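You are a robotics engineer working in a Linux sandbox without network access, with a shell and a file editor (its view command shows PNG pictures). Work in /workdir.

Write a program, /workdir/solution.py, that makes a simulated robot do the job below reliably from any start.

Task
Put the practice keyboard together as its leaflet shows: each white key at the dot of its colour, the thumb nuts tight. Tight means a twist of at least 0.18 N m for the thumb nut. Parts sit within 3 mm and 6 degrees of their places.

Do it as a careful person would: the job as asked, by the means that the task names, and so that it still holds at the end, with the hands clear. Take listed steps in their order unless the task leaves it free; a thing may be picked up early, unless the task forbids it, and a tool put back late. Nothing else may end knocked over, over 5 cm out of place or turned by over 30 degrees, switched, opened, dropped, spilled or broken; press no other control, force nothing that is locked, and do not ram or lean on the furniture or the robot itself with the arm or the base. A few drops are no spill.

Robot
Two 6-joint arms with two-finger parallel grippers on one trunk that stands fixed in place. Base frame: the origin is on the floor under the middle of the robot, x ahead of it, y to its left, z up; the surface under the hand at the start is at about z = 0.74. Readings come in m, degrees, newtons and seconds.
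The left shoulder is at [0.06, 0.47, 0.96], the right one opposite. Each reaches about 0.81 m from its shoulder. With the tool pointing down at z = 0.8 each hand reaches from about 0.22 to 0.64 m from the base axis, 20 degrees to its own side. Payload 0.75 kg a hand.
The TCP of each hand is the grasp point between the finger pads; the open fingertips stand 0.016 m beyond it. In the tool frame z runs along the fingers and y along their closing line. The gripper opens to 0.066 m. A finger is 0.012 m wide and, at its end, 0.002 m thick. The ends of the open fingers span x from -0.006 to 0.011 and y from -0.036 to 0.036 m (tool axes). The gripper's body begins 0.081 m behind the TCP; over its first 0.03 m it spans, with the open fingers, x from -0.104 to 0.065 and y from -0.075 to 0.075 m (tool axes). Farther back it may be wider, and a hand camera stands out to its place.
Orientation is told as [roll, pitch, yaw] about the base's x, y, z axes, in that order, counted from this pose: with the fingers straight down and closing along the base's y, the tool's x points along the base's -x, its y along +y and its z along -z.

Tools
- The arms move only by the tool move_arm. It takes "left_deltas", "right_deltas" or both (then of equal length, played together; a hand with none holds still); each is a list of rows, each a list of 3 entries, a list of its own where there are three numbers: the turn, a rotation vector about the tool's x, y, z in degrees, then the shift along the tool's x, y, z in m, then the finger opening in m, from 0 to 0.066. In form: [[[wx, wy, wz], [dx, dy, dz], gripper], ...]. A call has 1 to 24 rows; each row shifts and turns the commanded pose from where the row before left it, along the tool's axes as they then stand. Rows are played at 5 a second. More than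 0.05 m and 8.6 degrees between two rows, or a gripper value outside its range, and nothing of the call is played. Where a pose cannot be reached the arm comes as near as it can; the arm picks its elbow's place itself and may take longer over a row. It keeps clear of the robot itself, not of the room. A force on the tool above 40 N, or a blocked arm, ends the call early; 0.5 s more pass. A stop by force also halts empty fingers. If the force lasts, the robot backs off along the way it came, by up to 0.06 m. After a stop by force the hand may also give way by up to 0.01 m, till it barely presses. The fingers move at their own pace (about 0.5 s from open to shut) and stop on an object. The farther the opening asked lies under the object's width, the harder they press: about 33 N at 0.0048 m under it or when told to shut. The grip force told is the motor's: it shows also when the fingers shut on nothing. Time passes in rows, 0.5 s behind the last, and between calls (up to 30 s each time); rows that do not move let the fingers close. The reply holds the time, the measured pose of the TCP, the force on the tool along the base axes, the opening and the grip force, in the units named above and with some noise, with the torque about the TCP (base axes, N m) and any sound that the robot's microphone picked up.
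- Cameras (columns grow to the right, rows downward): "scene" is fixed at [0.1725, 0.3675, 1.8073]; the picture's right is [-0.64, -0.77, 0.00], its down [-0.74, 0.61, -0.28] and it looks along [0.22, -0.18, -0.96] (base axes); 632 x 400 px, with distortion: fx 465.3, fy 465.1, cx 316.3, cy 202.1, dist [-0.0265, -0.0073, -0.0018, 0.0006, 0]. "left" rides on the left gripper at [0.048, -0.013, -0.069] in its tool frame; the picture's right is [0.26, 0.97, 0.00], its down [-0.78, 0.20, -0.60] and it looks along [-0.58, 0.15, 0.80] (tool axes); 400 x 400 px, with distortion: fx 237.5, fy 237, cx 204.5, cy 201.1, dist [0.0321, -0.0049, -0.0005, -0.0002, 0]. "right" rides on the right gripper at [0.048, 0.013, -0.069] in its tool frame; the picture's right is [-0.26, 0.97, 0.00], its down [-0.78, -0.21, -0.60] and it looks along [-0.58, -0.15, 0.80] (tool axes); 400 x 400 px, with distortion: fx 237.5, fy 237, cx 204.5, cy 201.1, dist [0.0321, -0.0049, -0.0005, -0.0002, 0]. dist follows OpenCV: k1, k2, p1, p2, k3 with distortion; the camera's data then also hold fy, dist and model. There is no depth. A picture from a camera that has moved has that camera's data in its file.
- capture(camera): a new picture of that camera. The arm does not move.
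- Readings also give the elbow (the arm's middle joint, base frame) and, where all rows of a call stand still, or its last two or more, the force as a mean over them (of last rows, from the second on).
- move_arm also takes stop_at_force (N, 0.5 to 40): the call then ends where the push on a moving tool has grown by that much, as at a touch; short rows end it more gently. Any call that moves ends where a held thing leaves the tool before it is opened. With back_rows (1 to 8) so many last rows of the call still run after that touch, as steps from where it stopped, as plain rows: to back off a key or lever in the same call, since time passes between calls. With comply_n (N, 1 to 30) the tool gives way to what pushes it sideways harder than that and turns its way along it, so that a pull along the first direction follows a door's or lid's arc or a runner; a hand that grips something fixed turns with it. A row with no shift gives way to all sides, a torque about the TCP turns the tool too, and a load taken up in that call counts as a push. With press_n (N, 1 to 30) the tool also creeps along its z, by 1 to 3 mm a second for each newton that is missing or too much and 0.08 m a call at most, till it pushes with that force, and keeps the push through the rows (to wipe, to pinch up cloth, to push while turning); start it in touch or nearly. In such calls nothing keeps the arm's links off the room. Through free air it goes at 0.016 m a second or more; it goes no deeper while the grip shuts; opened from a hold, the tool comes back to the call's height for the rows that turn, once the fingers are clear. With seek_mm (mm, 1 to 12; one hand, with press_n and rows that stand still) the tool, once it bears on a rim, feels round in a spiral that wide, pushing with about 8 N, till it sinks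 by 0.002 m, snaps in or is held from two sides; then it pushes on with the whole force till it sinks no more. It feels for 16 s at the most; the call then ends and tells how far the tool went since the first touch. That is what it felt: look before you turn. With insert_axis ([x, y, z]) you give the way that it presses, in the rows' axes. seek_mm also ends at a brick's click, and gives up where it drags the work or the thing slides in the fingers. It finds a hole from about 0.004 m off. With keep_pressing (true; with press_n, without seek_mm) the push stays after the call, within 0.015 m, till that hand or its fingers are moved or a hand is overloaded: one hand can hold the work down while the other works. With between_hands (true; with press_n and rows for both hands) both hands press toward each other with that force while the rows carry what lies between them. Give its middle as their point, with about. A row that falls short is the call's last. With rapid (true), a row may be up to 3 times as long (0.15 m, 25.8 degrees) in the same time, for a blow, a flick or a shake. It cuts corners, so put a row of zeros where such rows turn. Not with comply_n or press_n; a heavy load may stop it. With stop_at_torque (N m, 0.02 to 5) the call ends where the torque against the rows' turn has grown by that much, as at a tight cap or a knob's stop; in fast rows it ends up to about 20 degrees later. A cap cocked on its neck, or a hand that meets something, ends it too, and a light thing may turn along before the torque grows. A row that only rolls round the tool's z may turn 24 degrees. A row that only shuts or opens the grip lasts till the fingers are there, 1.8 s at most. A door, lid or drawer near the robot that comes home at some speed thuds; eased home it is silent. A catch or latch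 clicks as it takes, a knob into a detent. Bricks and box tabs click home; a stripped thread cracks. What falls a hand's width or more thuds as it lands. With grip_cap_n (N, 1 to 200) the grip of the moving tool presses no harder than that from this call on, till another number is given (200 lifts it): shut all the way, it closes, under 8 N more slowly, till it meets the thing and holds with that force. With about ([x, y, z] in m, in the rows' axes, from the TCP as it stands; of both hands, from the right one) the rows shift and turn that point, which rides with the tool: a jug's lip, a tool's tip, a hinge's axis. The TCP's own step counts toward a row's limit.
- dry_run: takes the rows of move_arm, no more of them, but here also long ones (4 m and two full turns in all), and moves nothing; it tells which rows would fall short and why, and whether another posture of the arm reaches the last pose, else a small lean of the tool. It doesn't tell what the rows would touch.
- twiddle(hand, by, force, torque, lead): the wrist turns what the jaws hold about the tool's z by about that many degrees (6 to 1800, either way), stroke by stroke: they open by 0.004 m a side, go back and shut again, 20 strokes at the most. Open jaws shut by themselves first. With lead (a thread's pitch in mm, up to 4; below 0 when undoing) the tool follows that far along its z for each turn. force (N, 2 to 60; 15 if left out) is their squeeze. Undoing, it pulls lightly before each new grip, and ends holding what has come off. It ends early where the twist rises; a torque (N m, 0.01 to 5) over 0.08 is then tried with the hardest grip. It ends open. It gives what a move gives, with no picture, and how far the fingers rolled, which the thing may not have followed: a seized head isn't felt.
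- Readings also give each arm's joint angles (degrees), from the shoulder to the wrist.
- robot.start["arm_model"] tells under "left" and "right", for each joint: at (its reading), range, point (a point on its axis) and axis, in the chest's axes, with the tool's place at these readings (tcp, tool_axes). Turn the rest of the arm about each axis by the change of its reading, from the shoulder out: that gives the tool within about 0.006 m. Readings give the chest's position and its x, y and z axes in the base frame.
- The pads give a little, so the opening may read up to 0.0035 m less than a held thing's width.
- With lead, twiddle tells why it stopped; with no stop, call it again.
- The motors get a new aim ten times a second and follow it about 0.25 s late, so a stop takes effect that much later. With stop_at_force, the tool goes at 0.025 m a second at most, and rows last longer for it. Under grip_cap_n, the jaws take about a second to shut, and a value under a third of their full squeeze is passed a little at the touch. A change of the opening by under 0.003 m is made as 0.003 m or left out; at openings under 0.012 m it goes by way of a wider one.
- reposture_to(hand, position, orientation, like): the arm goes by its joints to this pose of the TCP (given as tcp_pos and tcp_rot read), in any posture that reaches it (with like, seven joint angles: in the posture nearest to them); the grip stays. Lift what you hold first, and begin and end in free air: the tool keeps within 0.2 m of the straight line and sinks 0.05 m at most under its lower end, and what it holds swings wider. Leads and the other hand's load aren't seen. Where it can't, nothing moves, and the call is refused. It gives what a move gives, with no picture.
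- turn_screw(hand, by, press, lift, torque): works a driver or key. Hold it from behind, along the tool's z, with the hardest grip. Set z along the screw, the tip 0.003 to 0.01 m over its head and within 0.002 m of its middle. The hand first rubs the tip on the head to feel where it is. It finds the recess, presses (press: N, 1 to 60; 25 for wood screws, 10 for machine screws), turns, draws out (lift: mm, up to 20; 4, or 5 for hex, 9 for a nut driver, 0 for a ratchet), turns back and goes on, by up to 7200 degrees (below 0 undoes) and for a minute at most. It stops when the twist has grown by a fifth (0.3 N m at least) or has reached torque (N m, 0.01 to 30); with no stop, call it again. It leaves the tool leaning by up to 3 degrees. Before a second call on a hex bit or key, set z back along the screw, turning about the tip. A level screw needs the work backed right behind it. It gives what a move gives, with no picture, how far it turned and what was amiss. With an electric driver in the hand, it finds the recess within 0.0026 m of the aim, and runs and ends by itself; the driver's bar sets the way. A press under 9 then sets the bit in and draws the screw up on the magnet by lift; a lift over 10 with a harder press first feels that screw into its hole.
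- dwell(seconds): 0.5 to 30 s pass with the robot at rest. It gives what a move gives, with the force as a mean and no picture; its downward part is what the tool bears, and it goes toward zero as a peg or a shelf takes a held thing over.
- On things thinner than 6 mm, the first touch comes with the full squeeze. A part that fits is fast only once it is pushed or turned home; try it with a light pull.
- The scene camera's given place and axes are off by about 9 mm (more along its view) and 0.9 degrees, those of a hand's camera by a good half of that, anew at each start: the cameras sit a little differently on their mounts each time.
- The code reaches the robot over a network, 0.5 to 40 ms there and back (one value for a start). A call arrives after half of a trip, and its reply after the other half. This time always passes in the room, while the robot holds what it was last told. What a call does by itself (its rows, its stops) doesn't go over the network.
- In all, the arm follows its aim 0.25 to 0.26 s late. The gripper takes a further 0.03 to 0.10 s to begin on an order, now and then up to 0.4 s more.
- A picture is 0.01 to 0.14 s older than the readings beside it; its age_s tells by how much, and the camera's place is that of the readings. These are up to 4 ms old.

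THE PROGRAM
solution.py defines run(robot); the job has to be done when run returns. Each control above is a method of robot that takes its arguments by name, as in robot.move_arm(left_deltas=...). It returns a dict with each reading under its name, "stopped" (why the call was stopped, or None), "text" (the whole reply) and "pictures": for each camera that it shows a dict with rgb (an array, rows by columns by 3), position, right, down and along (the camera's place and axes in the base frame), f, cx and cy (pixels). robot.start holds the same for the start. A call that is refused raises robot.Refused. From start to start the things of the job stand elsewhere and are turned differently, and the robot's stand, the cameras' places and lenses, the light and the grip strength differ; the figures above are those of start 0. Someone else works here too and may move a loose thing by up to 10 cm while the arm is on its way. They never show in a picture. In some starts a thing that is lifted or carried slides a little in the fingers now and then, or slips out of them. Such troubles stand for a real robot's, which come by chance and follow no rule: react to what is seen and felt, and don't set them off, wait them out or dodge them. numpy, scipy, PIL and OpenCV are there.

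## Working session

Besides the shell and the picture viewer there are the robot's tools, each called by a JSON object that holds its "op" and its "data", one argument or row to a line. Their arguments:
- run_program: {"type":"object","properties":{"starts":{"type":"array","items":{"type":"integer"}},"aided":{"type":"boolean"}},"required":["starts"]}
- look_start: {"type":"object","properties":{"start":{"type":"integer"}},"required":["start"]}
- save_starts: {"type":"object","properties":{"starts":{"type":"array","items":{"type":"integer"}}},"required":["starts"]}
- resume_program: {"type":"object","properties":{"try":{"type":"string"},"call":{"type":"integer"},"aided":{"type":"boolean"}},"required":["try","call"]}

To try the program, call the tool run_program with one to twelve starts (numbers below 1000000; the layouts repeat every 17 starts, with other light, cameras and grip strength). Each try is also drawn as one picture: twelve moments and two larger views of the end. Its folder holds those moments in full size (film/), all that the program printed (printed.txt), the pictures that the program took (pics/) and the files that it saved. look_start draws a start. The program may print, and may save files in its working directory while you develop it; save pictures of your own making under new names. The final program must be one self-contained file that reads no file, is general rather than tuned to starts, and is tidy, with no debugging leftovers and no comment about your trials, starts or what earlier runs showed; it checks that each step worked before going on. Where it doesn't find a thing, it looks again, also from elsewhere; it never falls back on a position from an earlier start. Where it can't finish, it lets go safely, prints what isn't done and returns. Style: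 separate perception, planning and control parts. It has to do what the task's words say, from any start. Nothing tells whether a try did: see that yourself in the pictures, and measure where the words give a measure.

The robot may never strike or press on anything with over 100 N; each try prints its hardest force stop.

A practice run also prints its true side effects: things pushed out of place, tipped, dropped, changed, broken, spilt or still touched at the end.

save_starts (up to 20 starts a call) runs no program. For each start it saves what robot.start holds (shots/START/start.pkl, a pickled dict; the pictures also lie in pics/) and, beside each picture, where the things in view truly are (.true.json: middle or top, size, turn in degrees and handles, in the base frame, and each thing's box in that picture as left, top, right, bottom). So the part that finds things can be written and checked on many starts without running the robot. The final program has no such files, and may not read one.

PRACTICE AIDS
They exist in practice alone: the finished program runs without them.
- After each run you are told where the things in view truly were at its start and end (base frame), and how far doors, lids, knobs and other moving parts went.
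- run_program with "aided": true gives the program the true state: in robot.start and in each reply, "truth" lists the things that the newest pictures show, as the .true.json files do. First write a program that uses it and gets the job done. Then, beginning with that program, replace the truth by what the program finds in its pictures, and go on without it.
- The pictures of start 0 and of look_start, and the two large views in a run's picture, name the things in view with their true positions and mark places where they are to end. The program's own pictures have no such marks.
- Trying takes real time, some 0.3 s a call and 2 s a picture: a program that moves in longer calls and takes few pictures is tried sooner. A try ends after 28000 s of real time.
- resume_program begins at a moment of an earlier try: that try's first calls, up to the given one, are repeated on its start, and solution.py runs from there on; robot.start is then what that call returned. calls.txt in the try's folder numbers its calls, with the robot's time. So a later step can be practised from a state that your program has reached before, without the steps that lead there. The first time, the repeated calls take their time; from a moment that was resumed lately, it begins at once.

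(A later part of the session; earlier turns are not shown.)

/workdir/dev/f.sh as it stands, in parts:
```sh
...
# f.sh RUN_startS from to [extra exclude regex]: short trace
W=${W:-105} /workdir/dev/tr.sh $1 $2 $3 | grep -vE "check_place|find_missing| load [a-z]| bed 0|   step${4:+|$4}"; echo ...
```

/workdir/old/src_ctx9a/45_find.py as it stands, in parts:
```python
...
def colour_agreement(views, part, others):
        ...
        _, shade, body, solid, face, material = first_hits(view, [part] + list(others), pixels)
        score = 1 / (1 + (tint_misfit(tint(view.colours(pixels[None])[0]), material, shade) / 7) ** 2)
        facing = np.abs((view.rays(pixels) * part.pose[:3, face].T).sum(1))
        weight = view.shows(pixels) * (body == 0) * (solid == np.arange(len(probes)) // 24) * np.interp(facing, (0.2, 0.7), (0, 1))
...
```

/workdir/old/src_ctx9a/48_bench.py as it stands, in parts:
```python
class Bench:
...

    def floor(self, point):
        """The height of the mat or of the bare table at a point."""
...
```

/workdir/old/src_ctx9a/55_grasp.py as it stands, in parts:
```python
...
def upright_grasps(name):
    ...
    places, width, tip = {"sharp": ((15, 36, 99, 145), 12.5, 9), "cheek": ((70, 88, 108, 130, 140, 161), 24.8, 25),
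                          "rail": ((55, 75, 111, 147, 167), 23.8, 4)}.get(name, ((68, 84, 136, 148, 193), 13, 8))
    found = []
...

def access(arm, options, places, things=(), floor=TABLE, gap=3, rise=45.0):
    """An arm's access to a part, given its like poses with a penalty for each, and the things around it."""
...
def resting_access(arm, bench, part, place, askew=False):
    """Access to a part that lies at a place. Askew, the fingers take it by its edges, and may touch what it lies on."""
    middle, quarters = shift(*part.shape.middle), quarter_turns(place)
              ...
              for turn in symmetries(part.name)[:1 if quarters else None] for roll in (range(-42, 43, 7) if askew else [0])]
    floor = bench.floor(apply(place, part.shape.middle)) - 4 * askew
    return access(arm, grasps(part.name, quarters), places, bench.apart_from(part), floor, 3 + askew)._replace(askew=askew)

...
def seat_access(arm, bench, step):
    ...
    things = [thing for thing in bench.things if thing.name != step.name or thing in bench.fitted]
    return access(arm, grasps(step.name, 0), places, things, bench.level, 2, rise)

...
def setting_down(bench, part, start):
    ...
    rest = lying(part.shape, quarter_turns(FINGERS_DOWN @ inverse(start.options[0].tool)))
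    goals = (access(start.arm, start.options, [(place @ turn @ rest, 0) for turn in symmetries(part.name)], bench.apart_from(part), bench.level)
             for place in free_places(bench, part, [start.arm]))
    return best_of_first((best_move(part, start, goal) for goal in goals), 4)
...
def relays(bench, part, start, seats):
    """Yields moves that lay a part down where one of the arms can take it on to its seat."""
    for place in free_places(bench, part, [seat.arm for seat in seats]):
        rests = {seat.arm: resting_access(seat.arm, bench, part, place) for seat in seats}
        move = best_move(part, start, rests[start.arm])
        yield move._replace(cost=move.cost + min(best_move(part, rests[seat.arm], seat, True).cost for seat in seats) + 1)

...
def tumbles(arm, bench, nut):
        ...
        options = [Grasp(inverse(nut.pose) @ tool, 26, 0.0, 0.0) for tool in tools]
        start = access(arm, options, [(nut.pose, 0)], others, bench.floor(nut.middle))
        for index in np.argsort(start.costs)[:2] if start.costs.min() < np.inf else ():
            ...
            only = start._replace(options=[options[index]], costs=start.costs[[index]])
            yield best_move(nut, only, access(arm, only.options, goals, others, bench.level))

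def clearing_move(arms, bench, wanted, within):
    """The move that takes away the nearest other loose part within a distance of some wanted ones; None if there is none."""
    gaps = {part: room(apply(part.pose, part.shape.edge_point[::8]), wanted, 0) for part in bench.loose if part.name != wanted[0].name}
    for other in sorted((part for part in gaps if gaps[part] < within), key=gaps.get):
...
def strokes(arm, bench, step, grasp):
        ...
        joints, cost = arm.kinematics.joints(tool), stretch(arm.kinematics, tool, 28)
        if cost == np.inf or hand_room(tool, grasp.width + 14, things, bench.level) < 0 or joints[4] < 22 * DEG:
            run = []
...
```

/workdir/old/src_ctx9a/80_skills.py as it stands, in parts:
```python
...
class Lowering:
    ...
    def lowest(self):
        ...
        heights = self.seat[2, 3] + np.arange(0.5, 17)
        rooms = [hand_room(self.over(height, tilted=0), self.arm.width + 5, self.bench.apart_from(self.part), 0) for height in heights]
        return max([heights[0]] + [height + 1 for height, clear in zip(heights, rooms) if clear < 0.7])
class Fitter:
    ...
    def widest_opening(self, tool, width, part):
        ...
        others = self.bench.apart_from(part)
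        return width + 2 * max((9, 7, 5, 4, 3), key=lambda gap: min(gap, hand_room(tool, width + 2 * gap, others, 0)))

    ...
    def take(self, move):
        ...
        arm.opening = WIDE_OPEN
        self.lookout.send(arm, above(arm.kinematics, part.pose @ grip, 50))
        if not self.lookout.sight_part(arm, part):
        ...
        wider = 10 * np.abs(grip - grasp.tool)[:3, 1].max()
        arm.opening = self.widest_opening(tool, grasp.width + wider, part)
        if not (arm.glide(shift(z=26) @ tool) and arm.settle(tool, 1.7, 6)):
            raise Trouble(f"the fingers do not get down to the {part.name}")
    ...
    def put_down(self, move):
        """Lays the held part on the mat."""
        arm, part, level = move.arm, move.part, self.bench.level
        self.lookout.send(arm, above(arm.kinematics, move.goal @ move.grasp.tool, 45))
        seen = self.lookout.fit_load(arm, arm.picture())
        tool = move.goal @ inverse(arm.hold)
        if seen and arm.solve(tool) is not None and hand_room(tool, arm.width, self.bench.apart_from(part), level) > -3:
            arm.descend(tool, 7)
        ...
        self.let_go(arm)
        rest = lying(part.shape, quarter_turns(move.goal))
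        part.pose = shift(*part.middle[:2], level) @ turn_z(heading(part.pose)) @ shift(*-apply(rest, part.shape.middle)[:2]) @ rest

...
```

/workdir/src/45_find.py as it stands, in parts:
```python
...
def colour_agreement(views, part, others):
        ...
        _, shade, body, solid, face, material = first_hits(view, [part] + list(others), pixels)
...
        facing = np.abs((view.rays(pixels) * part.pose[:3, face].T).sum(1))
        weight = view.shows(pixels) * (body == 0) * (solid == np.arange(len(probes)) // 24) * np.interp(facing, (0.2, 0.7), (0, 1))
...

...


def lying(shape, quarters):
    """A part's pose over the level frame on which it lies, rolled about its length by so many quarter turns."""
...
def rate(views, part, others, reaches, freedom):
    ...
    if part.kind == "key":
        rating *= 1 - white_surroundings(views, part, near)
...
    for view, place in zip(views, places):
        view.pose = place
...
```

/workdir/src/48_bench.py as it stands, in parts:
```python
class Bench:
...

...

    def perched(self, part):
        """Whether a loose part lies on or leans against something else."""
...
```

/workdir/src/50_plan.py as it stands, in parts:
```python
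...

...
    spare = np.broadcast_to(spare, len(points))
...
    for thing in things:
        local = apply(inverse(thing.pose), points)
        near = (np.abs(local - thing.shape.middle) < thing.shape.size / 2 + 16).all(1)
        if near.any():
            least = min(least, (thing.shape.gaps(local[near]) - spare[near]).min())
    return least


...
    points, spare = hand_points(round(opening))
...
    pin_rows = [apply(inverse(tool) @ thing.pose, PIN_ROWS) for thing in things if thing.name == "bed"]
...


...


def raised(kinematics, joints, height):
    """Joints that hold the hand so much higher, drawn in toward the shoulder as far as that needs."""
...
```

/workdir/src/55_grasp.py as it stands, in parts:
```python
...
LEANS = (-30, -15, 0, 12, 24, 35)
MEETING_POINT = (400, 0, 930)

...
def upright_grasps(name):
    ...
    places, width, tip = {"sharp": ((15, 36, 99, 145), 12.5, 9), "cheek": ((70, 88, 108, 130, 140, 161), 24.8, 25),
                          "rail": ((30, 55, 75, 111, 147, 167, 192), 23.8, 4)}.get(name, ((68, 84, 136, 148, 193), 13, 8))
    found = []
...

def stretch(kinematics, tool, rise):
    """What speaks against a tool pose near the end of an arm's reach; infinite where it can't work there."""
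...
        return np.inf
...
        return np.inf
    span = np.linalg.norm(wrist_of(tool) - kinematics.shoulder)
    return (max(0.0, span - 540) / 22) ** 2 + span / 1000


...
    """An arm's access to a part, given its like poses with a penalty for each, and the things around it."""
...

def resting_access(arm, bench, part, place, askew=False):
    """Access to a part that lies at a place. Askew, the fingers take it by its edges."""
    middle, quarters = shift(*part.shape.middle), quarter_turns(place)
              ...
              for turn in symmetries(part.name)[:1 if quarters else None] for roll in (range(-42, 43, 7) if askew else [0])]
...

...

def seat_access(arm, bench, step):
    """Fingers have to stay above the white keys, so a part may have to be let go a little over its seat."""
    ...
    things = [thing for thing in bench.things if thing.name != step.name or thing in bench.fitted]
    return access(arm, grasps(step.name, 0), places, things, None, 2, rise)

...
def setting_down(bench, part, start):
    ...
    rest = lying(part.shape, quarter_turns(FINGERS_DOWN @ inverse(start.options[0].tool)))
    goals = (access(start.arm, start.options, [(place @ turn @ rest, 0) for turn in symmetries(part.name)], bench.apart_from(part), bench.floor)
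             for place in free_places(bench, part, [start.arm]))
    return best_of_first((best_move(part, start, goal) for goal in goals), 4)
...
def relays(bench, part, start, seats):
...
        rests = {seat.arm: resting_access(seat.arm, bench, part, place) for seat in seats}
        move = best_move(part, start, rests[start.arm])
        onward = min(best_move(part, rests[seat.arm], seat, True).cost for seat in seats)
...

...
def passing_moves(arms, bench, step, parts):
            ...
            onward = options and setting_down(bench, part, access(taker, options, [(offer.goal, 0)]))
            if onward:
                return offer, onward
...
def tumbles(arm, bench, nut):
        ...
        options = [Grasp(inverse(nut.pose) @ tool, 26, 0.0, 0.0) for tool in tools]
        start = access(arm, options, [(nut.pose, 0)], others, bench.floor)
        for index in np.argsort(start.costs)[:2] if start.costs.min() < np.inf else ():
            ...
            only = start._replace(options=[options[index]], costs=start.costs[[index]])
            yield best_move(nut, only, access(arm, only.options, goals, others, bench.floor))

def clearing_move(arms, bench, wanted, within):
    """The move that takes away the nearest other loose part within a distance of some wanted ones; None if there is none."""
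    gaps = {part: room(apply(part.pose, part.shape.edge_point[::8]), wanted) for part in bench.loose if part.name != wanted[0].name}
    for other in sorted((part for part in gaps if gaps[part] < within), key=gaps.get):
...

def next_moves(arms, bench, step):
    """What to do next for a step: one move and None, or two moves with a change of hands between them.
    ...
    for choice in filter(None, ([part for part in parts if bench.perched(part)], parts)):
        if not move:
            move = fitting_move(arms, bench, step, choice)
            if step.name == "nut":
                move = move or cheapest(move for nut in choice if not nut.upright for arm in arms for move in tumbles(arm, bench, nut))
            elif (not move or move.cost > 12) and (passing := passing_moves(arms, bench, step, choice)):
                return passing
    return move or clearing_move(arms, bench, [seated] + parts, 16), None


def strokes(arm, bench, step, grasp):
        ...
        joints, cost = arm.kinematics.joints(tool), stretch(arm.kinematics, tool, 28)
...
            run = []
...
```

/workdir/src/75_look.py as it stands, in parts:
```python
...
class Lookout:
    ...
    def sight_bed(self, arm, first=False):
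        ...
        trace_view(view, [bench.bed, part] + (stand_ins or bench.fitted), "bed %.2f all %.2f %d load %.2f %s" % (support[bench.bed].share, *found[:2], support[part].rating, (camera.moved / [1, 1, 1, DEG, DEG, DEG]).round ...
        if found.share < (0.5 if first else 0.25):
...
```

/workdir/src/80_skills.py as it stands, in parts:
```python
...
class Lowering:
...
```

```bash
cd /workdir; cat > /tmp/e.py <<'EOF'
import sys;sys.path.insert(0,'/workdir/dev')
from ed import *
# nuts
sub('45','''def lying(shape, quarters):''','''def nut_likeness(view, nut):
    """Brass looks much like wood, but a nut stands out all round from what is behind it, and its top is plain. From 0 to 1."""
    ring = np.array([turn_z(angle * DEG)[:3, 0] for angle in range(0, 360, 15)])
    rim = cv2.convexHull(np.float32(view.project(apply(nut.pose, np.vstack([13 * ring + UP * z for z in (4, 13.5)])))))[:, 0]
    across = rim.mean(0) + (rim - rim.mean(0))[:, None] * np.array([0.7, 0.8, 0.9, 1.2])[:, None]
    tints = tint(view.colours(across))[view.shows(across[:, 3]) > 0]
    contrasts = np.linalg.norm(tints[:, :3] - tints[:, 3:], axis=2).max(1)
    spokes = view.project(apply(nut.pose, ring[:, None] * np.arange(5.2, 11, 0.7)[:, None] + UP * NUT_HEIGHT))
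    steps = np.ptp(tint(view.colours(spokes))[..., 0], axis=1)[view.shows(spokes[:, -1]) > 0]
    top_shows = len(steps) > 8 and unit(view.pose[:3, 3] - nut.middle) @ nut.pose[:3, 2] > 0.5
    return ((np.interp(np.median(contrasts), (0.25, 0.5), (0.4, 1)) if len(contrasts) > 6 else 1)
            * (np.interp(np.median(steps), (0.11, 0.2), (1, 0.62)) if top_shows else 1))


def lying(shape, quarters):''')
sub('45','''        rating *= 1 - white_surroundings(views, part, near)
''','''        rating *= 1 - white_surroundings(views, part, near)
    if part.kind == "nut":
        rating *= np.median([nut_likeness(view, part) for view in views])
''')
sub('45','''        score = 1 / (1 + (tint_misfit(tint(view.colours(pixels[None])[0]), material, shade) / 7) ** 2)
''','''        tints = tint(view.colours(pixels[None])[0])
        glare = (material == MATERIAL["brass"]) & (tints[:, 0] > 5.3)
        score = np.maximum(1 / (1 + (tint_misfit(tints, material, shade) / 7) ** 2), 0.7 * glare)
''')
# floor
span('48','    def floor(self, point):','    def perched','''    def floor(self, points):
        """The height of the mat, with its rim, or of the bare table at some points."""
        return self.level - MAT_THICKNESS * (self.inside_mat(points) < -8)

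''')
span('50','def room(','def raised','''def room(points, things, spare=0.0):
    """The least distance from points, less what each should have to spare, to things and the trunk."""
    spare = np.broadcast_to(spare, len(points))
    least = (TRUNK.gaps(points) - spare).min()
    for thing in things:
        local = apply(inverse(thing.pose), points)
        near = (np.abs(local - thing.shape.middle) < thing.shape.size / 2 + 16).all(1)
        if near.any():
            least = min(least, (thing.shape.gaps(local[near]) - spare[near]).min())
    return least


def hand_room(tool, opening, things, floor=None):
    """The room that the hand has among things and, if its height at given points is told, over a floor."""
    points, spare = hand_points(round(opening))
    points = apply(tool, points)
    pin_rows = [apply(inverse(tool) @ thing.pose, PIN_ROWS) for thing in things if thing.name == "bed"]
    rooms = [room(points, things, spare)] + [finger_gaps(row, opening).min() - 3 for row in pin_rows]
    return min(rooms + [(points[:, 2] - floor(points) - spare).min() if floor else np.inf])


def backed_off(tool, distance):
    """A tool pose taken back as nearly upward as the plane of its fingers allows."""
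    return shift(*distance * unit(UP - tool[2, 1] * tool[:3, 1])) @ tool


''')
sub('55','''def access(arm, options, places, things=(), floor=TABLE, gap=3, rise=45.0):''','''def access(arm, options, places, things=(), floor=None, gap=3, rise=45.0):''')
sub('55','''    floor = bench.floor(apply(place, part.shape.middle)) - 4 * askew
    return access(arm, grasps(part.name, quarters), places, bench.apart_from(part), floor, 3 + askew)._replace(askew=askew)''',
'''    found = access(arm, grasps(part.name, quarters), places, bench.apart_from(part), bench.floor, 3 + askew)
    return found._replace(askew=askew)''')
sub('55',"Askew, the fingers take it by its edges, and may touch what it lies on.","Askew, the fingers take it by its edges.")
sub('55',"places, things, bench.level, 2, rise)","places, things, None, 2, rise)")
sub('55',"bench.apart_from(part), bench.level)\n             for place in free","bench.apart_from(part), bench.floor)\n             for place in free")
sub('55',"others, bench.floor(nut.middle))","others, bench.floor)")
sub('55',"goals, others, bench.level))","goals, others, bench.floor))")
sub('55',"[::8]), wanted, 0)","[::8]), wanted)")
sub('55',"grasp.width + 14, things, bench.level)","grasp.width + 14, things)")
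sub('55','"rail": ((55, 75, 111, 147, 167), 23.8, 4)','"rail": ((30, 55, 75, 111, 147, 167, 192), 23.8, 4)')
span('55','def stretch(','def access','''def stretch(kinematics, tool, rise):
    """What speaks against a tool pose near the end of an arm's reach; infinite where it can't work there."""
    joints = kinematics.joints(tool, 2.5)
    if joints is None or kinematics.joints(backed_off(tool, rise), 0.5) is None:
        return np.inf
    # The robot keeps the hand off its trunk by its own readings.
    if tool[0, 3] < 380 and TRUNK.gaps(apply(kinematics.forward(joints), hand_points(44)[0])).min() < 12:
        return np.inf
    span = np.linalg.norm(wrist_of(tool) - kinematics.shoulder)
    return (max(0.0, span - 540) / 22) ** 2 + span / 1000


''')
sub('55','''    for place in free_places(bench, part, [seat.arm for seat in seats]):
''','''    ledges = [thing.pose @ shift(x, 0, RAIL_HEIGHT) for thing in bench.fitted if thing.kind == "rail" for x in (90, 132)]
    for place in itertools.chain(ledges, free_places(bench, part, [seat.arm for seat in seats])):
''')
sub('55','''        yield move._replace(cost=move.cost + min(best_move(part, rests[seat.arm], seat, True).cost for seat in seats) + 1)''',
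'''        onward = min(best_move(part, rests[seat.arm], seat, True).cost for seat in seats)
        yield move._replace(cost=move.cost + onward + 1 + (place[2, 3] - bench.level) / 40)''')
sub('55','''"""Yields moves that lay a part down where one of the arms can take it on to its seat."""''','''"""Yields moves that lay a part down where one of the arms can take it on to its seat. A nut may stand on the rail."""''')
sub('80',"self.bench.apart_from(self.part), 0) for","self.bench.apart_from(self.part)) for")
sub('80',"hand_room(tool, width + 2 * gap, others, 0)))","hand_room(tool, width + 2 * gap, others, lambda points: self.bench.floor(points) - 5)))")
sub('80',"self.bench.apart_from(part), level) > -3","self.bench.apart_from(part), self.bench.floor) > -3")
sub('80',"        arm, part, level = move.arm, move.part, self.bench.level\n","        arm, part = move.arm, move.part\n")
sub('80','''        rest = lying(part.shape, quarter_turns(move.goal))
''','''        rest, level = lying(part.shape, quarter_turns(move.goal)), Part(part.name, move.goal).lowest
''')
sub('80','"""Lays the held part on the mat."""','"""Lays the held part down."""')
sub('80','''        self.lookout.send(arm, above(arm.kinematics, part.pose @ grip, 50))''','''        self.lookout.send(arm, above(arm.kinematics, backed_off(part.pose @ grip, 36), 14))''')
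sub('80','''        arm.opening = self.widest_opening(tool, grasp.width + wider, part)
        if not (arm.glide(shift(z=26) @ tool) and''','''        arm.grip(self.widest_opening(tool, grasp.width + wider, part))
        if not (arm.glide(backed_off(tool, 26)) and''')
EOF
python3 /tmp/e.py && ./mk.sh; grep -n "room(" src/*.py | grep -v "def " | cut -c1-150; dev/mv.sh 034_start215 814 830;  dev/mv.sh 034_start211 574 590; W=150 dev/f.sh 034_start218 117 135 "check_bed|stray\?"; dev/mv.sh 034_start218 119 121;  W=150 dev/f.sh 034_start204 84 102 "check_bed|stray\?"; dev/mv.sh 034_start204 86 88
```

```text
src/50_plan.py:65:    rooms = [room(points, things, spare)] + [finger_gaps(row, opening).min() - 3 for row in pin_rows]
src/55_grasp.py:88:            clear = hand_room(place @ grasp.tool, grasp.width + 2 * gap, things, floor)
src/55_grasp.py:246:    gaps = {part: room(apply(part.pose, part.shape.edge_point[::8]), wanted) for part in bench.loose if part.name != wanted[0].nam
src/55_grasp.py:277:        if cost == np.inf or hand_room(tool, grasp.width + 14, things) < 0 or joints[4] < 22 * DEG:
src/80_skills.py:111:        rooms = [hand_room(self.over(height, tilted=0), self.arm.width + 5, self.bench.apart_from(self.part)) for height in heigh
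src/80_skills.py:124:        return width + 2 * max((9, 7, 5, 4, 3), key=lambda gap: min(gap, hand_room(tool, width + 2 * gap, others, lambda points: 
src/80_skills.py:193:        if seen and arm.solve(tool) is not None and hand_room(tool, arm.width, self.bench.apart_from(part), self.bench.floor) > -
815 r 47 True q [44 63 20 1 97 -163] dq [-0.05 0.16 -0.3 -0.01 0.17 -1.15] err [-0.12 1.22 -0.45 0.05 0.31 0.13] miss [0.2 1.7 10.2] [7.1, 7.7, 1.3] [-0.11, 0.17, -0.04] 24.8
817 r 3 True q [45 60 29 -0 89 -163] dq [0.05 -0.64 2.22 -0.2 -2.28 -0.1] err [-0.06 -0.19 0.41 -0.05 -0.3 -0.12] miss [-0.5 0.5 0.2] [17.4, 16.8, -0.5] [-0.13, 0.23, -0.03] 24.8
828 r 5 True SURPRISE q [45 60 25 0 93 -163] dq [0 0.15 -0.61 -0 0.46 -0] err [-0 -1.12 2.44 0.13 -1.26 -0.06] miss [1.3 0.7 1.2] [-12.8, -12.3, -1.6] [0.15, -0.21, -0.04] 24.8
830 r 30 True q [10 -15 116 -0 79 10] dq [-0.19 -0.4 0.48 -0 -0.07 0.93] err [0.17 -0.28 0.1 -0.05 -0.12 0.28] miss [0.4 -0.6 -0.8] [8.9, 1.8, 2.4] [0.02, 0.23, -0.01] 24.8
577 r 53 True q [48 65 26 16 51 159] dq [0 0.69 -0.38 0.07 -0.3 -0.11] err [0.04 0.74 -1.45 -0.22 0.9 0.41] miss [0.1 -0.6 0.6] [-13.2, -13.9, 0.3] [-0.13, 0.03, 0.02] 24.4
579 r 3 True q [48 67 26 17 49 157] dq [-0.03 0.53 -0.26 0.05 -0.16 -0.18] err [0.05 -0.53 1.09 0.1 -0.58 -0.06] miss [0.8 0.1 0.1] [-13.7, -14.9, 1.3] [0.0, 0.02, -0.05] 24.4
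590 r 7 True q [48 68 20 15 55 159] dq [0 0.09 -0.43 -0.07 0.33 0.11] err [-0.04 0.78 -0.6 -0.15 0.39 -0.04] miss [-0.1 0.9 6.3] [-9.4, -10.0, -1.2] [0.2, -0.14, -0.03] 24.4
117 208s seated [[0.74, 0.71]] 0.74 (0.8 -0.3 0.4 | -0.4 -0.1 0.1)
117 208s v25 seated
117 208s STEP mi mi left True False 3.2 (77.9 0.0 23.1 | 180.0 -12.0 -0.0)
119 212s v27 part mi 0.76
121 216s HITCH fit the fingers do not get down to the mi
131 235s STEP mi mi left True False 4.3 (77.9 0.0 23.1 | 180.0 -12.0 -0.0)
133 245s v32 part mi 0.75
...
120 l 3 True q [-9 20 120 5 26 164] dq [-0.04 0.6 0.11 0.33 -0.67 -0.35] err [0.07 -0.23 0.44 -0.64 -0.45 0.67] miss [1.2 0.5 -0.1] [1.8, -0.2, 3.7] [-0.01, 0.2, 0.02] 30.9
121 l 7 True SURPRISE q [-9 22 120 6 22 163] dq [-0 0.19 -0.01 0.08 -0.17 -0.09] err [0.1 -1.53 0.1 -0.5 0.4 0.68] miss [-2.7 0.2 -10] [-12.7, 1.2, 23.4] [-0.3, 0.45, -0.1] 30.7
86 186s v1 part do 0.83
88 190s HITCH fit the fingers do not get down to the do
98 208s STEP do do left True False 3.7 (196.0 0.0 23.0 | 180.0 0.0 180.0)
100 215s v6 part do 0.73
...
87 l 3 True q [9 21 116 -7 30 10] dq [0.02 0.59 0.1 -0.16 -0.68 0.16] err [-0.02 -0.12 0.1 0.18 0.15 -0.1] miss [1 0 -0.2] [1.0, 0.3, 4.5] [-0.04, 0.19, -0.04] 31.0
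88 l 7 True q [9 24 116 -7 26 10] dq [0 0.18 0 -0.04 -0.19 0.04] err [0.03 -1.33 -0.13 0.04 -0.14 -0.23] miss [-5.5 -1.2 -10.2] [-5.5, -2.0, 17.5] [-0.25, 0.26, -0.1] 31.0
```

```bash
cd /workdir/dev; cat > a_.py <<'EOF'
from lib import *
for run,c in (('033_start104',147),('033_start105',198),('033_start115',69),('034_start218',121),('034_start204',88)):
    S=states(run);a=max(s for s in S if s<c);b=min(s for s in S if s>c)
    A,B=state(f'{run}/state_{a}.pkl').bench,state(f'{run}/state_{b}.pkl').bench
    print(run,[(p.name,(q.middle-p.middle).round().tolist()) for p in A.loose for q in B.named(p.name) if p.kind=='key' and np.abs(q.middle-p.middle).max()>3])
EOF
python3 a_.py; cd ..; grep -B3 "bed is not where" runs/034_start21[12]/trace.txt | grep -v "load$" | cut -d/ -f3- | cut -c11-150; grep -B4 "has slipped" runs/034_start*/trace.txt | grep -E "gripped|load [a-z]|!" | cut -d/ -f2- | sed 's/034_start//;s/.trace.txt//' | cut -c1-110
```

```text
033_start104 [('fa', [-68.0, 9.0, 0.0])]
033_start105 [('sol', [-66.0, 15.0, 0.0])]
033_start115 [('do', [-88.0, -25.0, 0.0])]
034_start218 [('mi', [29.0, -10.0, 0.0])]
034_start204 [('do', [-79.0, -23.0, 0.0])]
76 152s load do 0.89 (-0.0 0.0 -0.1 | 0.0 0.1 -0.0) 12.0
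76 152s v5 bed 0.48 all 0.48 376 load 0.80 [-0.3 -0.4  0.5 -0.2  0.3  0.1]
76 152s HITCH fit the key bed is not where it was

248 436s load si 0.71 (-0.0 0.1 -0.0 | 0.3 0.1 0.1) 11.2
248 436s v87 bed 0.47 all 0.47 286 load 0.59 [ 0.5  0.5 -1.7  0.1  0.2  0. ]
248 436s HITCH fit the key bed is not where it was

279 498s load si 0.79 (0.1 -0.0 -0.2 | 0.4 0.3 0.1) 11.2
279 498s v97 bed 0.45 all 0.45 359 load 0.67 [ 0.8  0.3 -0.8 -0.2 -0.   0.1]
279 498s HITCH fit the key bed is not where it was

310 557s load si 0.79 (-0.2 0.0 -0.0 | 0.5 0.5 0.2) 11.2
310 557s v107 bed 0.45 all 0.45 289 load 0.66 [ 0.8  0.6 -1.7  0.   0.3  0.1]
310 557s HITCH fit the key bed is not where it was
214-266 481s gripped 11.6 [-0.   0.7 -1.1] 21.5
214-267 481s load si 0.96 (0.1 0.2 -0.0 | 0.2 -0.3 -0.5) 11.6
214-268 483s   ! move_arm stopped in row 6 (left hand): the held thing left the tool; the commanded pose is no
215-152 279s gripped 12.1 [ 0.6 -0.2  0.9] 32.7
215-153 279s load mi 0.92 (0.0 0.1 0.0 | 0.1 -0.3 -0.2) 12.1
215-154 281s   ! move_arm stopped in row 7 (left hand): the held thing left the tool; the commanded pose is no
215-392 679s gripped 11.2 [-0.1 -0.7  1.3] 32.8
215-393 679s load sharp 0.89 (0.5 -0.1 0.0 | -0.6 0.6 0.2) 11.2
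215-394 681s   ! move_arm stopped in row 7 (right hand): the held thing left the tool; the commanded pose is n
216-343 595s gripped 11.2 [-0.7  1.2  1.3] 33.2
216-344 595s load sharp 0.83 (0.1 -0.0 -0.7 | 0.0 0.4 0.2) 11.2
216-345 597s   ! move_arm stopped in row 7 (left hand): the held thing left the tool; the commanded pose is no
216-716 1313s gripped 25.0 [-0.5  0.4 -1. ] 33.4
216-717 1313s load nut 0.87 (-0.5 0.2 -1.7 | 0.0 -0.4 0.0) 25.0
216-718 1315s   ! move_arm stopped in row 6 (left hand): the held thing left the tool; the commanded pose is n
218-376 662s gripped 11.2 [-1.5 -0.1 -0.6] 32.7
218-377 662s load sharp 0.91 (0.1 -0.1 -0.5 | -0.2 0.5 -0.0) 11.2
218-378 665s   ! move_arm stopped in row 6 (right hand): the held thing left the tool; the commanded pose is n
```

```bash
cd /workdir; awk '/^def likely_slides/,/^def misfit/' src/45_find.py | grep -v "^$" | tail -37; cd dev; cat > a_.py <<'EOF'
from lib import *
rng=np.random.default_rng(0)
for run,ns in (('034_start211',(5,)),('034_start212',(87,97)),('034_start206',(5,))):
    L=logged(run)
    for n in ns:
        out=[]
        for d in (0,8,16,16,25,25,40,40,70,70):
            v,bs=revive(L[n]);bed,part,fit=bs[0],bs[1],bs[2:];a=rng.uniform(0,6.3);T=shift(d*np.cos(a),d*np.sin(a));p0=inverse(v.pose)@bed.pose
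            for b in [bed]+fit: b.pose=T@b.pose
            cam=slack(v);cam.members.append(part)
            s=fit_edges([v],[bed,part],[cam,resting([bed]+fit,1.5,.5,lift=1e-3,tilt=1e-4)],fit,(12,6,3),spacing=4)[bed]
            out.append((d,round(float(s.share),2),int(np.abs((inverse(v.pose)@bed.pose-p0)[:3,3]).max())))
        print(run,n,out)
EOF
python3 a_.py
```

```text
        u, v = np.rint(spots).astype(int).transpose(2, 0, 1) * shown
        scores = np.where(shown, odds[v, u, surface[keep]], 0.35).sum(1)
        found.append((scores.max(), shift(*offsets[scores.argmax()]) @ turn))
    return [slide for _, slide in sorted(found, key=lambda entry: -entry[0])[:3]]
def follow_bed(view, bench):
    """Puts the bed, with all that is fitted on it, where a view shows it. Returns whether the view does."""
    things, told, found = [bench.bed] + bench.fitted, view.pose, []
    for slide in likely_slides(view, things) + [np.eye(4)]:
        view.pose = inverse(slide) @ told
        found.append((lock(view, things, 10, 4), told @ inverse(view.pose) @ bench.bed.pose))
        if found[-1][0] > LOCKED:
            break
    (share, seen), view.pose = max(found, key=lambda entry: entry[0]), told
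    if share < 0.6:
        return False
    slide = shift(*seen[:2, 3], bench.level) @ turn_z(heading(seen)) @ inverse(bench.bed.pose)
    for thing in things:
        thing.pose = rigid(slide @ thing.pose)
    fit_edges([view], things, [slack(view), bench.sliding([], 5)], spacing=7)
    return True
def close_in(view, bench):
    """Sets the place of a close view of the bed, which may have been nudged by some mm. Returns the share of outline found."""
    things, found = [bench.bed] + bench.fitted, []
    told, believed = view.pose, [thing.pose for thing in things]
    for nudge in ((0, 0), (4, 0), (-4, 0), (0, 4), (0, -4), (7, 4), (-7, -4), (-4, 7), (4, -7)):
        view.pose = told
        for thing, place in zip(things, believed):
            thing.pose = shift(*nudge) @ place
        support = fit_edges([view], things, [slack(view), bench.sliding([], 1.5)], reaches=(12, 6, 3), spacing=7)
        found.append((pooled(support.values()).share, [body.pose for body in [view] + things]))
        if found[-1][0] > 0.58:
            break
    share, places = max(found, key=lambda entry: entry[0])
    for body, place in zip([view] + things, places):
        body.pose = place
    return share
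def misfit(part, seat):
034_start211 5 [(0, 0.48, 0), (8, 0.48, 0), (16, 0.27, 12), (16, 0.3, 12), (25, 0.28, 23), (25, 0.23, 18), (40, 0.28, 30), (40, 0.37, 40), (70, 0.29, 62), (70, 0.32, 56)]
034_start212 87 [(0, 0.46, 0), (8, 0.32, 4), (16, 0.3, 11), (16, 0.26, 13), (25, 0.35, 26), (25, 0.22, 18), (40, 0.22, 36), (40, 0.27, 41), (70, 0.2, 69), (70, 0.34, 54)]
034_start212 97 [(0, 0.45, 0), (8, 0.29, 2), (16, 0.28, 12), (16, 0.25, 12), (25, 0.25, 21), (25, 0.23, 21), (40, 0.22, 39), (40, 0.2, 38), (70, 0.29, 55), (70, 0.27, 53)]
034_start206 5 [(0, 0.61, 0), (8, 0.59, 0), (16, 0.22, 9), (16, 0.52, 13), (25, 0.26, 21), (25, 0.29, 23), (40, 0.28, 34), (40, 0.24, 30), (70, 0.2, 49), (70, 0.26, 65)]
```

```bash
cd /workdir; cat > /tmp/e.py <<'EOF'
import sys;sys.path.insert(0,'/workdir/dev')
from ed import *
sub('75',"(0.5 if first else 0.25)","(0.41 if first else 0.25)")
span('55','def resting_access','def seat_access','''def resting_access(arm, bench, part, place, twists=PICKS[0]):
    """Access to a part that lies at a place, with the hand rolled, set aside and raised in one of some ways."""
    middle, quarters = shift(*part.shape.middle), quarter_turns(place)
    side_up = middle @ turn_x(-quarters * np.pi / 2)
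    places = [(place @ turn @ side_up @ turn_x(roll * DEG) @ shift(0, aside, up) @ inverse(side_up), abs(roll) / 10 + (abs(aside) + up) / 2)
              for turn in symmetries(part.name)[:1 if quarters else None] for roll, aside, up in twists]
    askew = twists is not PICKS[0]
    return access(arm, grasps(part.name, quarters), places, bench.apart_from(part), bench.floor, 3 + askew)._replace(askew=askew)


def picking_accesses(arms, bench, parts):
    """The arms' accesses to those of some loose parts that they can take, askew only if need be; the easiest first."""
    for twists in PICKS[:1 if parts and parts[0].kind == "nut" else None]:
        found = [(part, resting_access(arm, bench, part, part.pose, twists)) for part in parts for arm in arms]
        found = [(part, start) for part, start in found if start.costs.min() < np.inf]
        if found:
            return sorted(found, key=lambda entry: (entry[1].costs + [grasp.strain for grasp in entry[1].options]).min())
    return []


''')
sub('55','MEETING_POINT = ','''# Ways (roll, aside, up) to come at a lying part: square, rolled, and also off its middle where there is little room.
PICKS = ([(0, 0, 0)], [(roll, 0, 0) for roll in range(-42, 43, 7)], list(itertools.product(range(-39, 40, 13), (0, 3.5, -3.5), (0, 4))))
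MEETING_POINT = ''')
sub('55','def next_moves','''def shoves(arm, bench, part):
    """Yields moves that push a hemmed-in part a little along its length, or a nut any way, with the shut fingers."""
    others, half = bench.apart_from(part), part.shape.size[0] / 2
    for angle in np.arange(0, 360, 30 if part.kind == "nut" else 180) * DEG:
        facing = turn_z(heading(part.pose) + angle)
        behind = part.middle - half * (facing if part.kind == "nut" else part.pose @ turn_z(angle))[:3, 0]
        options = [Grasp(inverse(part.pose) @ shift(*behind) @ facing @ turn_x(roll * DEG) @ tool_at(-14, -2, lean, turn), 0, abs(roll) / 20, 0.0)
                   for roll, lean, turn in itertools.product((0, 16, -16), (14, 32), (0, np.pi))]
        stages = [Part(part.name, shift(*distance * facing[:3, 0]) @ part.pose) for distance in (0, 15, 30, 45)]
        if buried(stages[-1], others) <= buried(part, others) and bench.inside_mat(stages[-1].middle) > min(10, bench.inside_mat(part.middle)):
            accesses = [access(arm, options, [(stage.pose, 0)], others, bench.floor, 0) for stage in stages]
            outward = unit(part.middle - bench.bed.middle) @ facing[:3, 0]
            yield best_move(part, accesses[0], accesses[-1]._replace(costs=sum(stage.costs for stage in accesses[1:]) - 3 * outward))


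def shoving_move(arms, bench, parts):
    return cheapest(move for part in parts for arm in arms for move in shoves(arm, bench, part))


def next_moves''')
sub('80','    def press(self','''    def shove(self, move):
        """Pushes a loose part along with the shut fingers, but not against anything that holds it."""
        arm, tool = move.arm, move.start @ move.grasp.tool
        arm.opening = 0
        self.lookout.send(arm, above(arm.kinematics, tool, 40))
        arm.descend(tool, 21)
        for share in np.linspace(0.2, 1, 5):
            if arm.near(tool, 4, 1.5):
                tool = blend(move.start, move.goal, share) @ move.grasp.tool
                arm.glide(tool, 4, touching=True)
        arm.lift(45)
        self.lookout.check_place(move.part.middle)

    def press(self''')
sub('90','''        if not move:
            raise Trouble(f"no hand can get at the {step.name}")
''','''        if not move:
            self.move = shoving_move(arms, bench, bench.named(step.name))
            if not self.move:
                raise Trouble(f"no hand can get at the {step.name}")
            trace("SHOVE", step.name, self.move.arm.side, brief(self.move.start), brief(self.move.goal))
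            fitter.shove(self.move)
            return
''')
EOF
python3 /tmp/e.py && ./mk.sh; cd dev; cat > p2.py <<'EOF'
from lib import *
import time
for a in sys.argv[1:]:
    run,c=a.split('@');J=state(f'{run[:3]}_start{run[4:]}/state_{c}.pkl');b=J.bench;st=STEPS[len(b.fitted)];t=time.time()
    m,o=next_moves(J.arms,b,st);print(a,st.name,[brief(p.pose@shift(*p.shape.middle)) for p in b.named(st.name)][:2],'%.0fs'%(time.time()-t))
    if m: print('   ',m.arm.side,m.part.name,m.final,bool(o),round(m.cost,1),'tool',brief(m.start@m.grasp.tool),'in part',brief(inverse(m.part.pose)@m.start@m.grasp.tool),'goal',brief(m.goal))
    t=time.time();s=shoving_move(J.arms,b,b.named(st.name))
    print('    shove',s and (s.arm.side,round(s.cost,1),brief(s.start@s.grasp.tool),(s.goal-s.start)[:2,3].round()),'%.0fs'%(time.time()-t))
EOF
python3 p2.py 034_208@542 034_212@609 034_208@648 034_208@662 034_211@565 034_209@132 034_214@634
```

```text
034_208@542 rail ['(227.1 -12.1 752.2 | -21.0 2.7 96.2)'] 7s
    right rail False False 9.3 tool (238.1 -103.0 765.8 | -171.8 -32.1 91.5) in part (18.9 -4.4 16.3 | -147.0 -30.4 -18.2) goal (278.9 -144.2 748.1 | 0.0 0.0 88.7)
    shove None 0s
034_212@609 rail ['(216.7 93.9 753.6 | -15.3 -2.4 81.6)'] 13s
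    left rail False False 14.5 tool (232.2 184.0 771.2 | 152.6 -29.4 -83.1) in part (203.1 -5.7 20.6 | 135.3 -26.5 -156.2) goal (266.0 171.2 751.0 | 0.0 0.0 -89.5)
    shove None 0s
034_208@648 rail ['(334.1 -42.5 770.3 | -11.2 0.2 -90.9)'] 1s
    right rail True False 3.5 tool (335.2 -124.6 782.3 | 168.5 14.9 -93.9) in part (193.0 0.0 20.6 | 180.0 15.0 0.0) goal (501.3 105.8 800.6 | 0.0 -0.0 -91.3)
    shove ('left', np.float64(0.8), '(336.1 89.0 783.7 | -180.0 -14.0 -90.9)', array([ -1., -45.])) 0s
034_208@662 rail ['(335.3 -40.8 770.8 | -10.7 0.1 -91.4)'] 1s
    right rail True False 3.5 tool (335.6 -122.8 783.0 | 168.9 14.8 -94.2) in part (193.0 0.0 20.6 | 180.0 15.0 0.0) goal (501.1 104.4 800.6 | 0.0 0.0 -91.2)
    shove ('left', np.float64(1.4), '(338.4 90.7 784.0 | -180.0 -14.0 -91.4)', array([ -1., -45.])) 0s
034_211@565 nut ['(409.6 -225.6 755.7 | 0.0 -0.0 0.5)', '(351.4 -205.2 756.1 | 0.0 -0.0 89.5)'] 4s
    right nut False False 6.3 tool (344.1 -209.3 763.1 | -180.0 -43.0 29.5) in part (-4.2 7.2 14.0 | 180.0 -43.0 -60.0) goal (499.1 32.4 817.3 | -0.0 -0.0 65.7)
    shove ('right', np.float64(-1.1), '(409.3 -197.9 770.2 | 180.0 14.0 90.5)', array([  0., -45.])) 1s
034_209@132 re ['(435.5 199.4 795.3 | 145.6 -14.2 -19.0)'] 2s
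    left re False True -2.8 tool (441.5 203.3 806.7 | 145.6 -14.2 -19.0) in part (112.0 -0.0 -2.5 | 0.0 0.0 0.0) goal (295.0 5.7 937.1 | 135.0 0.0 0.0)
    shove None 0s
034_214@634 nut ['(320.2 -243.0 756.8 | 0.0 0.0 91.1)', '(189.5 264.9 748.3 | -0.0 0.0 -0.1)'] 1s
    right nut True False 4.5 tool (316.1 -250.3 763.8 | -180.0 -43.0 61.1) in part (-7.2 4.2 14.0 | -180.0 -43.0 -30.0) goal (465.3 106.8 824.8 | 0.0 -0.0 59.6)
    shove ('right', np.float64(-1.4), '(333.6 -218.7 771.3 | 180.0 14.0 61.1)', array([-22., -39.])) 1s
```

```bash
cd /workdir; cat > /tmp/e.py <<'EOF'
import sys;sys.path.insert(0,'/workdir/dev')
from ed import *
sub('55',"list(itertools.product(range(-39, 40, 13), (0, 3.5, -3.5), (0, 4))))","list(itertools.product(range(-26, 27, 13), (0, 3.5, -3.5), (0, 4))))")
span('55','def shoves','def next_moves','''def pushes(part):
    """Yields ways to push a part: a level frame at the spot that is pushed, and the poses that the part goes through."""
    length, shares = part.shape.size[0], np.linspace(0, 1, 4)
    for angle in np.arange(0, 360, 30 if part.kind == "nut" else 180) * DEG:
        facing = turn_z(heading(part.pose) + angle)
        along = (facing if part.kind == "nut" else part.pose @ turn_z(angle))[:3, 0]
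        end, pivot = part.middle - length / 2 * along, shift(*part.middle + 0.4 * length * along)
        yield shift(*end) @ facing, [shift(*45 * share * facing[:3, 0]) @ part.pose for share in shares]
        for side in (1, -1) * (part.kind != "nut"):
            yield (shift(*end + 18 * along) @ facing @ turn_z(side * np.pi / 2) @ shift(-12),
                   [pivot @ turn_z(-side * share * 65 / length) @ inverse(pivot) @ part.pose for share in shares])


def shoves(arms, bench, part):
    """Yields moves that push a part with the shut fingers; those are cheap that leave it where it is easily taken."""
    others = bench.apart_from(part)
    for spot, stages in pushes(part):
        pushed = Part(part.name, stages[-1])
        if buried(pushed, others) > buried(part, others) or bench.inside_mat(pushed.middle) < min(10, bench.inside_mat(part.middle)):
            continue
        options = [Grasp(inverse(part.pose) @ spot @ turn_x(roll * DEG) @ tool_at(-14, -4, lean, turn), 0, abs(roll) / 20 + (lean < 0), 0.0)
                   for roll, lean, turn in itertools.product((0, 16, -16), (-32, -18, 0, 14, 32), (0, np.pi))]
        moves = []
        for arm in arms:
            first, *later = [access(arm, options, [(stage, 0)], others, bench.floor, 0) for stage in stages]
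            moves.append(best_move(part, first, later[-1]._replace(costs=sum(stage.costs for stage in later))))
        if move := cheapest(moves):
            ease = min(resting_access(arm, bench, part, pushed.pose, PICKS[1][::2]).costs.min() for arm in arms)
            yield move._replace(cost=move.cost + 2 * min(ease, 8) - unit(part.middle - bench.bed.middle) @ spot[:3, 0])


def shoving_move(arms, bench, parts):
    return cheapest(move for part in parts for move in shoves(arms, bench, part))


''')
span('90','        move, onward = next_moves','        if onward:','''        move, onward = next_moves(arms, bench, step)
        if not move or sum(np.linalg.norm(place - move.part.middle) < 15 for place in self.failed_takes) > 1:
            self.loosen([move.part] if move else bench.named(step.name))
            return
        trace("STEP", step.name, move.part.name, move.arm.side, move.final, bool(onward), round(move.cost, 1), brief(move.grasp.tool))
        self.move = move
        self.failed_takes.append(move.part.middle)
        fitter.take(move)
        self.failed_takes = []
''')
sub('90','''    def tighten(self, step):
        nut''','''    def loosen(self, parts):
        """Pushes one of some parts that can't be taken as they lie."""
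        self.move, self.failed_takes = shoving_move(self.arms, self.bench, parts), []
        if not self.move:
            raise Trouble("no hand can get at the next part")
        trace("SHOVE", self.move.part.name, self.move.arm.side, brief(self.move.start), brief(self.move.goal))
        self.fitter.shove(self.move)

    def tighten(self, step):
        nut''')
sub('90',"self.move, self.unseated = None, []","self.move, self.failed_takes, self.unseated = None, [], []")
EOF
python3 /tmp/e.py && ./mk.sh; cd dev; python3 p2.py 034_208@542 034_212@609 034_208@662 034_209@132 | grep -v "^034"
```

```text
    right rail False False 9.3 tool (238.1 -103.0 765.8 | -171.8 -32.1 91.5) in part (18.9 -4.4 16.3 | -147.0 -30.4 -18.2) goal (278.9 -144.2 748.1 | 0.0 0.0 88.7)
    shove ('right', np.float64(8.4), '(213.0 -107.1 769.3 | 180.0 18.0 6.2)', array([56., 15.])) 2s
    shove None 0s
    right rail True False 3.5 tool (335.6 -122.8 783.0 | 168.9 14.8 -94.2) in part (193.0 0.0 20.6 | 180.0 15.0 0.0) goal (501.1 104.4 800.6 | 0.0 0.0 -91.2)
    shove ('right', np.float64(1.4), '(356.0 -134.3 781.6 | 180.0 0.0 -1.4)', array([ 6., -1.])) 17s
    left re False True -2.8 tool (441.5 203.3 806.7 | 145.6 -14.2 -19.0) in part (112.0 -0.0 -2.5 | 0.0 0.0 0.0) goal (295.0 5.7 937.1 | 135.0 0.0 0.0)
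    shove ('left', np.float64(1.9), '(348.3 205.1 784.9 | -180.0 0.0 -109.0)', array([28., 50.])) 2s
```

```bash
cd /workdir/dev; cat > a_.py <<'EOF'
from lib import *
J=state('034_start212/state_609.pkl');b=J.bench;p=b.named('rail')[0];o=b.apart_from(p)
for spot,st in pushes(p):
    q=Part('rail',st[-1]);print(brief(spot),buried(q,o),buried(p,o),b.inside_mat(q.middle).round())
    if spot[0,0]>.9 and spot[1,3]>100:
      for lean,turn in itertools.product((-42,-32,-18,0),(0,np.pi)):
        t=spot@tool_at(-14,-4,lean,turn);k=J.arms[0].kinematics;j=k.joints(t,2.5)
        print('  ',lean,round(turn),None if j is None else (j/DEG).round(),round(stretch(k,t,45),1),round(hand_room(t,0,o,b.floor),1),j is not None and TRUNK.gaps(apply(k.forward(j),hand_points(44)[0])).min().round(1))
EOF
python3 a_.py
```

```text
(200.6 -15.8 748.9 | 0.0 0.0 81.6) 0.0 0.0 -8.0
(215.1 0.2 749.6 | 0.0 0.0 171.6) 0.0 0.0 -39.0
(191.3 3.7 749.6 | 0.0 0.0 -8.4) 0.0 0.0 11.0
(232.9 203.6 758.3 | 0.0 0.0 -98.4) 0.0 0.0 -21.0
(218.4 187.6 757.5 | 0.0 0.0 -8.4) 0.0 0.0 10.0
   -42 0 [-47.  40. 104. -23.  73. -24.] 0.4 -3.6 29.9
   -42 3 [-48.  39. 105. -23.  73. 155.] 0.4 5.5 30.4
   -32 0 [-50.  34. 110. -20.  63. -27.] 0.4 0.6 16.9
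   -32 3 [-50.  33. 111. -21.  63. 152.] 0.4 11.2 27.2
   -18 0 [-55.  26. 119. -15.  49. -35.] inf -7.7 -5.7
   -18 3 [-55.  26. 119. -15.  49. 145.] inf 5.4 8.0
   0 0 [-63.  20. 128.   2.  31. -56.] inf -34.4 -32.2
   0 3 [-64.  19. 129.   2.  31. 123.] inf -17.0 -13.3
(242.2 184.1 757.5 | 0.0 0.0 171.6) 0.0 0.0 -40.0
```

```bash
cd /workdir; cat > /tmp/e.py <<'EOF'
import sys;sys.path.insert(0,'/workdir/dev')
from ed import *
sub('55','''    length, shares = part.shape.size[0], np.linspace(0, 1, 4)
    for angle in np.arange(0, 360, 30 if part.kind == "nut" else 180) * DEG:
        facing = turn_z(heading(part.pose) + angle)
''','''    length = part.shape.size[0]
    for angle, most in itertools.product(np.arange(0, 360, 30 if part.kind == "nut" else 180) * DEG, (1, 0.65)):
        facing, shares = turn_z(heading(part.pose) + angle), np.linspace(0, most, 4)
''')
sub('55',"(-32, -18, 0, 14, 32)","(-34, -24, -12, 0, 14, 32)")
EOF
python3 /tmp/e.py && ./mk.sh; cd dev; python3 p2.py 034_208@542 034_212@609  | grep -v "^034"; cat > a_.py <<'EOF'
from lib import *
J=state('034_start214/state_839.pkl');b=J.bench;L=logged('034_start214')
import time
for ns in ((245,246,247),(248,249,250)):
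    J=state('034_start214/state_634.pkl');b=J.bench;b.loose=b.loose[:1];t=time.time()
    h=review([revive(L[n])[0] for n in ns],b);print([brief(p.pose@shift(z=7)) for p in b.loose[1:]],len(h),round(time.time()-t))
b.loose=b.loose[1:]
def plan(J):
    b=J.bench;t=time.time();m,_=next_moves(J.arms,b,STEPS[15])
    print('  move',m and (m.arm.side,m.final,round(m.cost,1),brief(m.start@m.grasp.tool),brief(m.goal@m.grasp.tool),'up',m.start[2,2].round(2),m.goal[2,2].round(2)),round(time.time()-t))
    if not m: s=shoving_move(J.arms,b,b.loose);print('  shove',s and (brief(s.start@s.grasp.tool),(s.goal-s.start)[:2,3].round()))
    return m
plan(J)
L=logged('034_start204')
for ns in ((411,412,413),(452,453,454),(491,492,493)):
    J=state('034_start204/state_1288.pkl');b=J.bench;b.loose=[]
    h=review([revive(L[n])[0] for n in ns],b);print([(brief(p.pose@shift(z=7)),p.pose[:3,2].round(2)) for p in b.loose],len(h))
L=logged('034_start215')
for ns in ((265,266,267),(272,273,274),(302,303,304)):
    J=state('034_start215/state_805.pkl');b=J.bench;b.loose=[]
    h=review([revive(L[n])[0] for n in ns],b);print([(brief(p.pose@shift(z=7))) for p in b.loose],len(h))
b.fitted=b.fitted[:15]
for k in range(4):
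    m=plan(J)
    if not m or m.final: break
    m.part.pose=m.goal
EOF
python3 a_.py
```

```text
    right rail False False 9.3 tool (238.1 -103.0 765.8 | -171.8 -32.1 91.5) in part (18.9 -4.4 16.3 | -147.0 -30.4 -18.2) goal (278.9 -144.2 748.1 | 0.0 0.0 88.7)
    shove ('right', np.float64(8.1), '(214.6 -106.9 769.5 | 180.0 24.0 6.2)', array([37.,  8.])) 4s
    shove ('left', np.float64(8.3), '(207.9 189.1 770.5 | 180.0 24.0 -8.4)', array([-4.,  1.])) 3s
['(488.4 57.3 803.7 | 129.9 -0.6 -62.1)'] 1 21
['(487.6 48.9 804.3 | -50.5 24.8 -152.9)'] 1 17
  move None 1
  shove ('(486.8 32.8 813.9 | 180.0 -34.0 -92.9)', array([ 2., 29.]))
[('(502.1 306.1 764.2 | 156.0 -66.6 156.2)', array([-0.6 ,  0.71, -0.36]))] 1
[('(501.3 308.0 763.1 | 90.1 -62.4 -164.7)', array([-0.27,  0.96, -0.  ]))] 1
[('(500.4 309.6 758.9 | -34.8 26.0 30.5)', array([0.02, 0.67, 0.74]))] 1
['(205.7 -312.2 748.9 | -169.0 21.4 -152.2)'] 1
['(270.1 -95.3 755.8 | -180.0 -0.0 -0.5)'] 0
['(269.6 -349.9 755.9 | 180.0 -0.1 34.7)'] 0
  move ('right', False, np.float64(16.7), '(269.2 -362.3 762.8 | -180.0 -43.0 88.2)', '(267.3 -355.9 781.0 | 180.0 42.0 -90.0)', 'up', np.float64(-1.0), np.float64(-0.09)) 2
  move ('right', False, np.float64(2.3), '(267.3 -340.7 780.6 | 180.0 42.0 90.0)', '(267.3 -361.9 770.0 | -180.0 -43.0 90.0)', 'up', np.float64(-0.09), np.float64(0.98)) 2
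  move ('right', False, np.float64(2.8), '(266.2 -350.9 771.2 | 176.3 9.3 68.1)', '(267.3 -4.8 767.3 | 180.0 0.0 90.0)', 'up', np.float64(0.98), np.float64(1.0)) 5
  move ('left', True, np.float64(1.1), '(266.5 1.1 767.3 | 180.0 0.0 -75.0)', '(480.5 142.9 841.8 | -180.0 0.0 -59.9)', 'up', np.float64(1.0), np.float64(1.0)) 1
```

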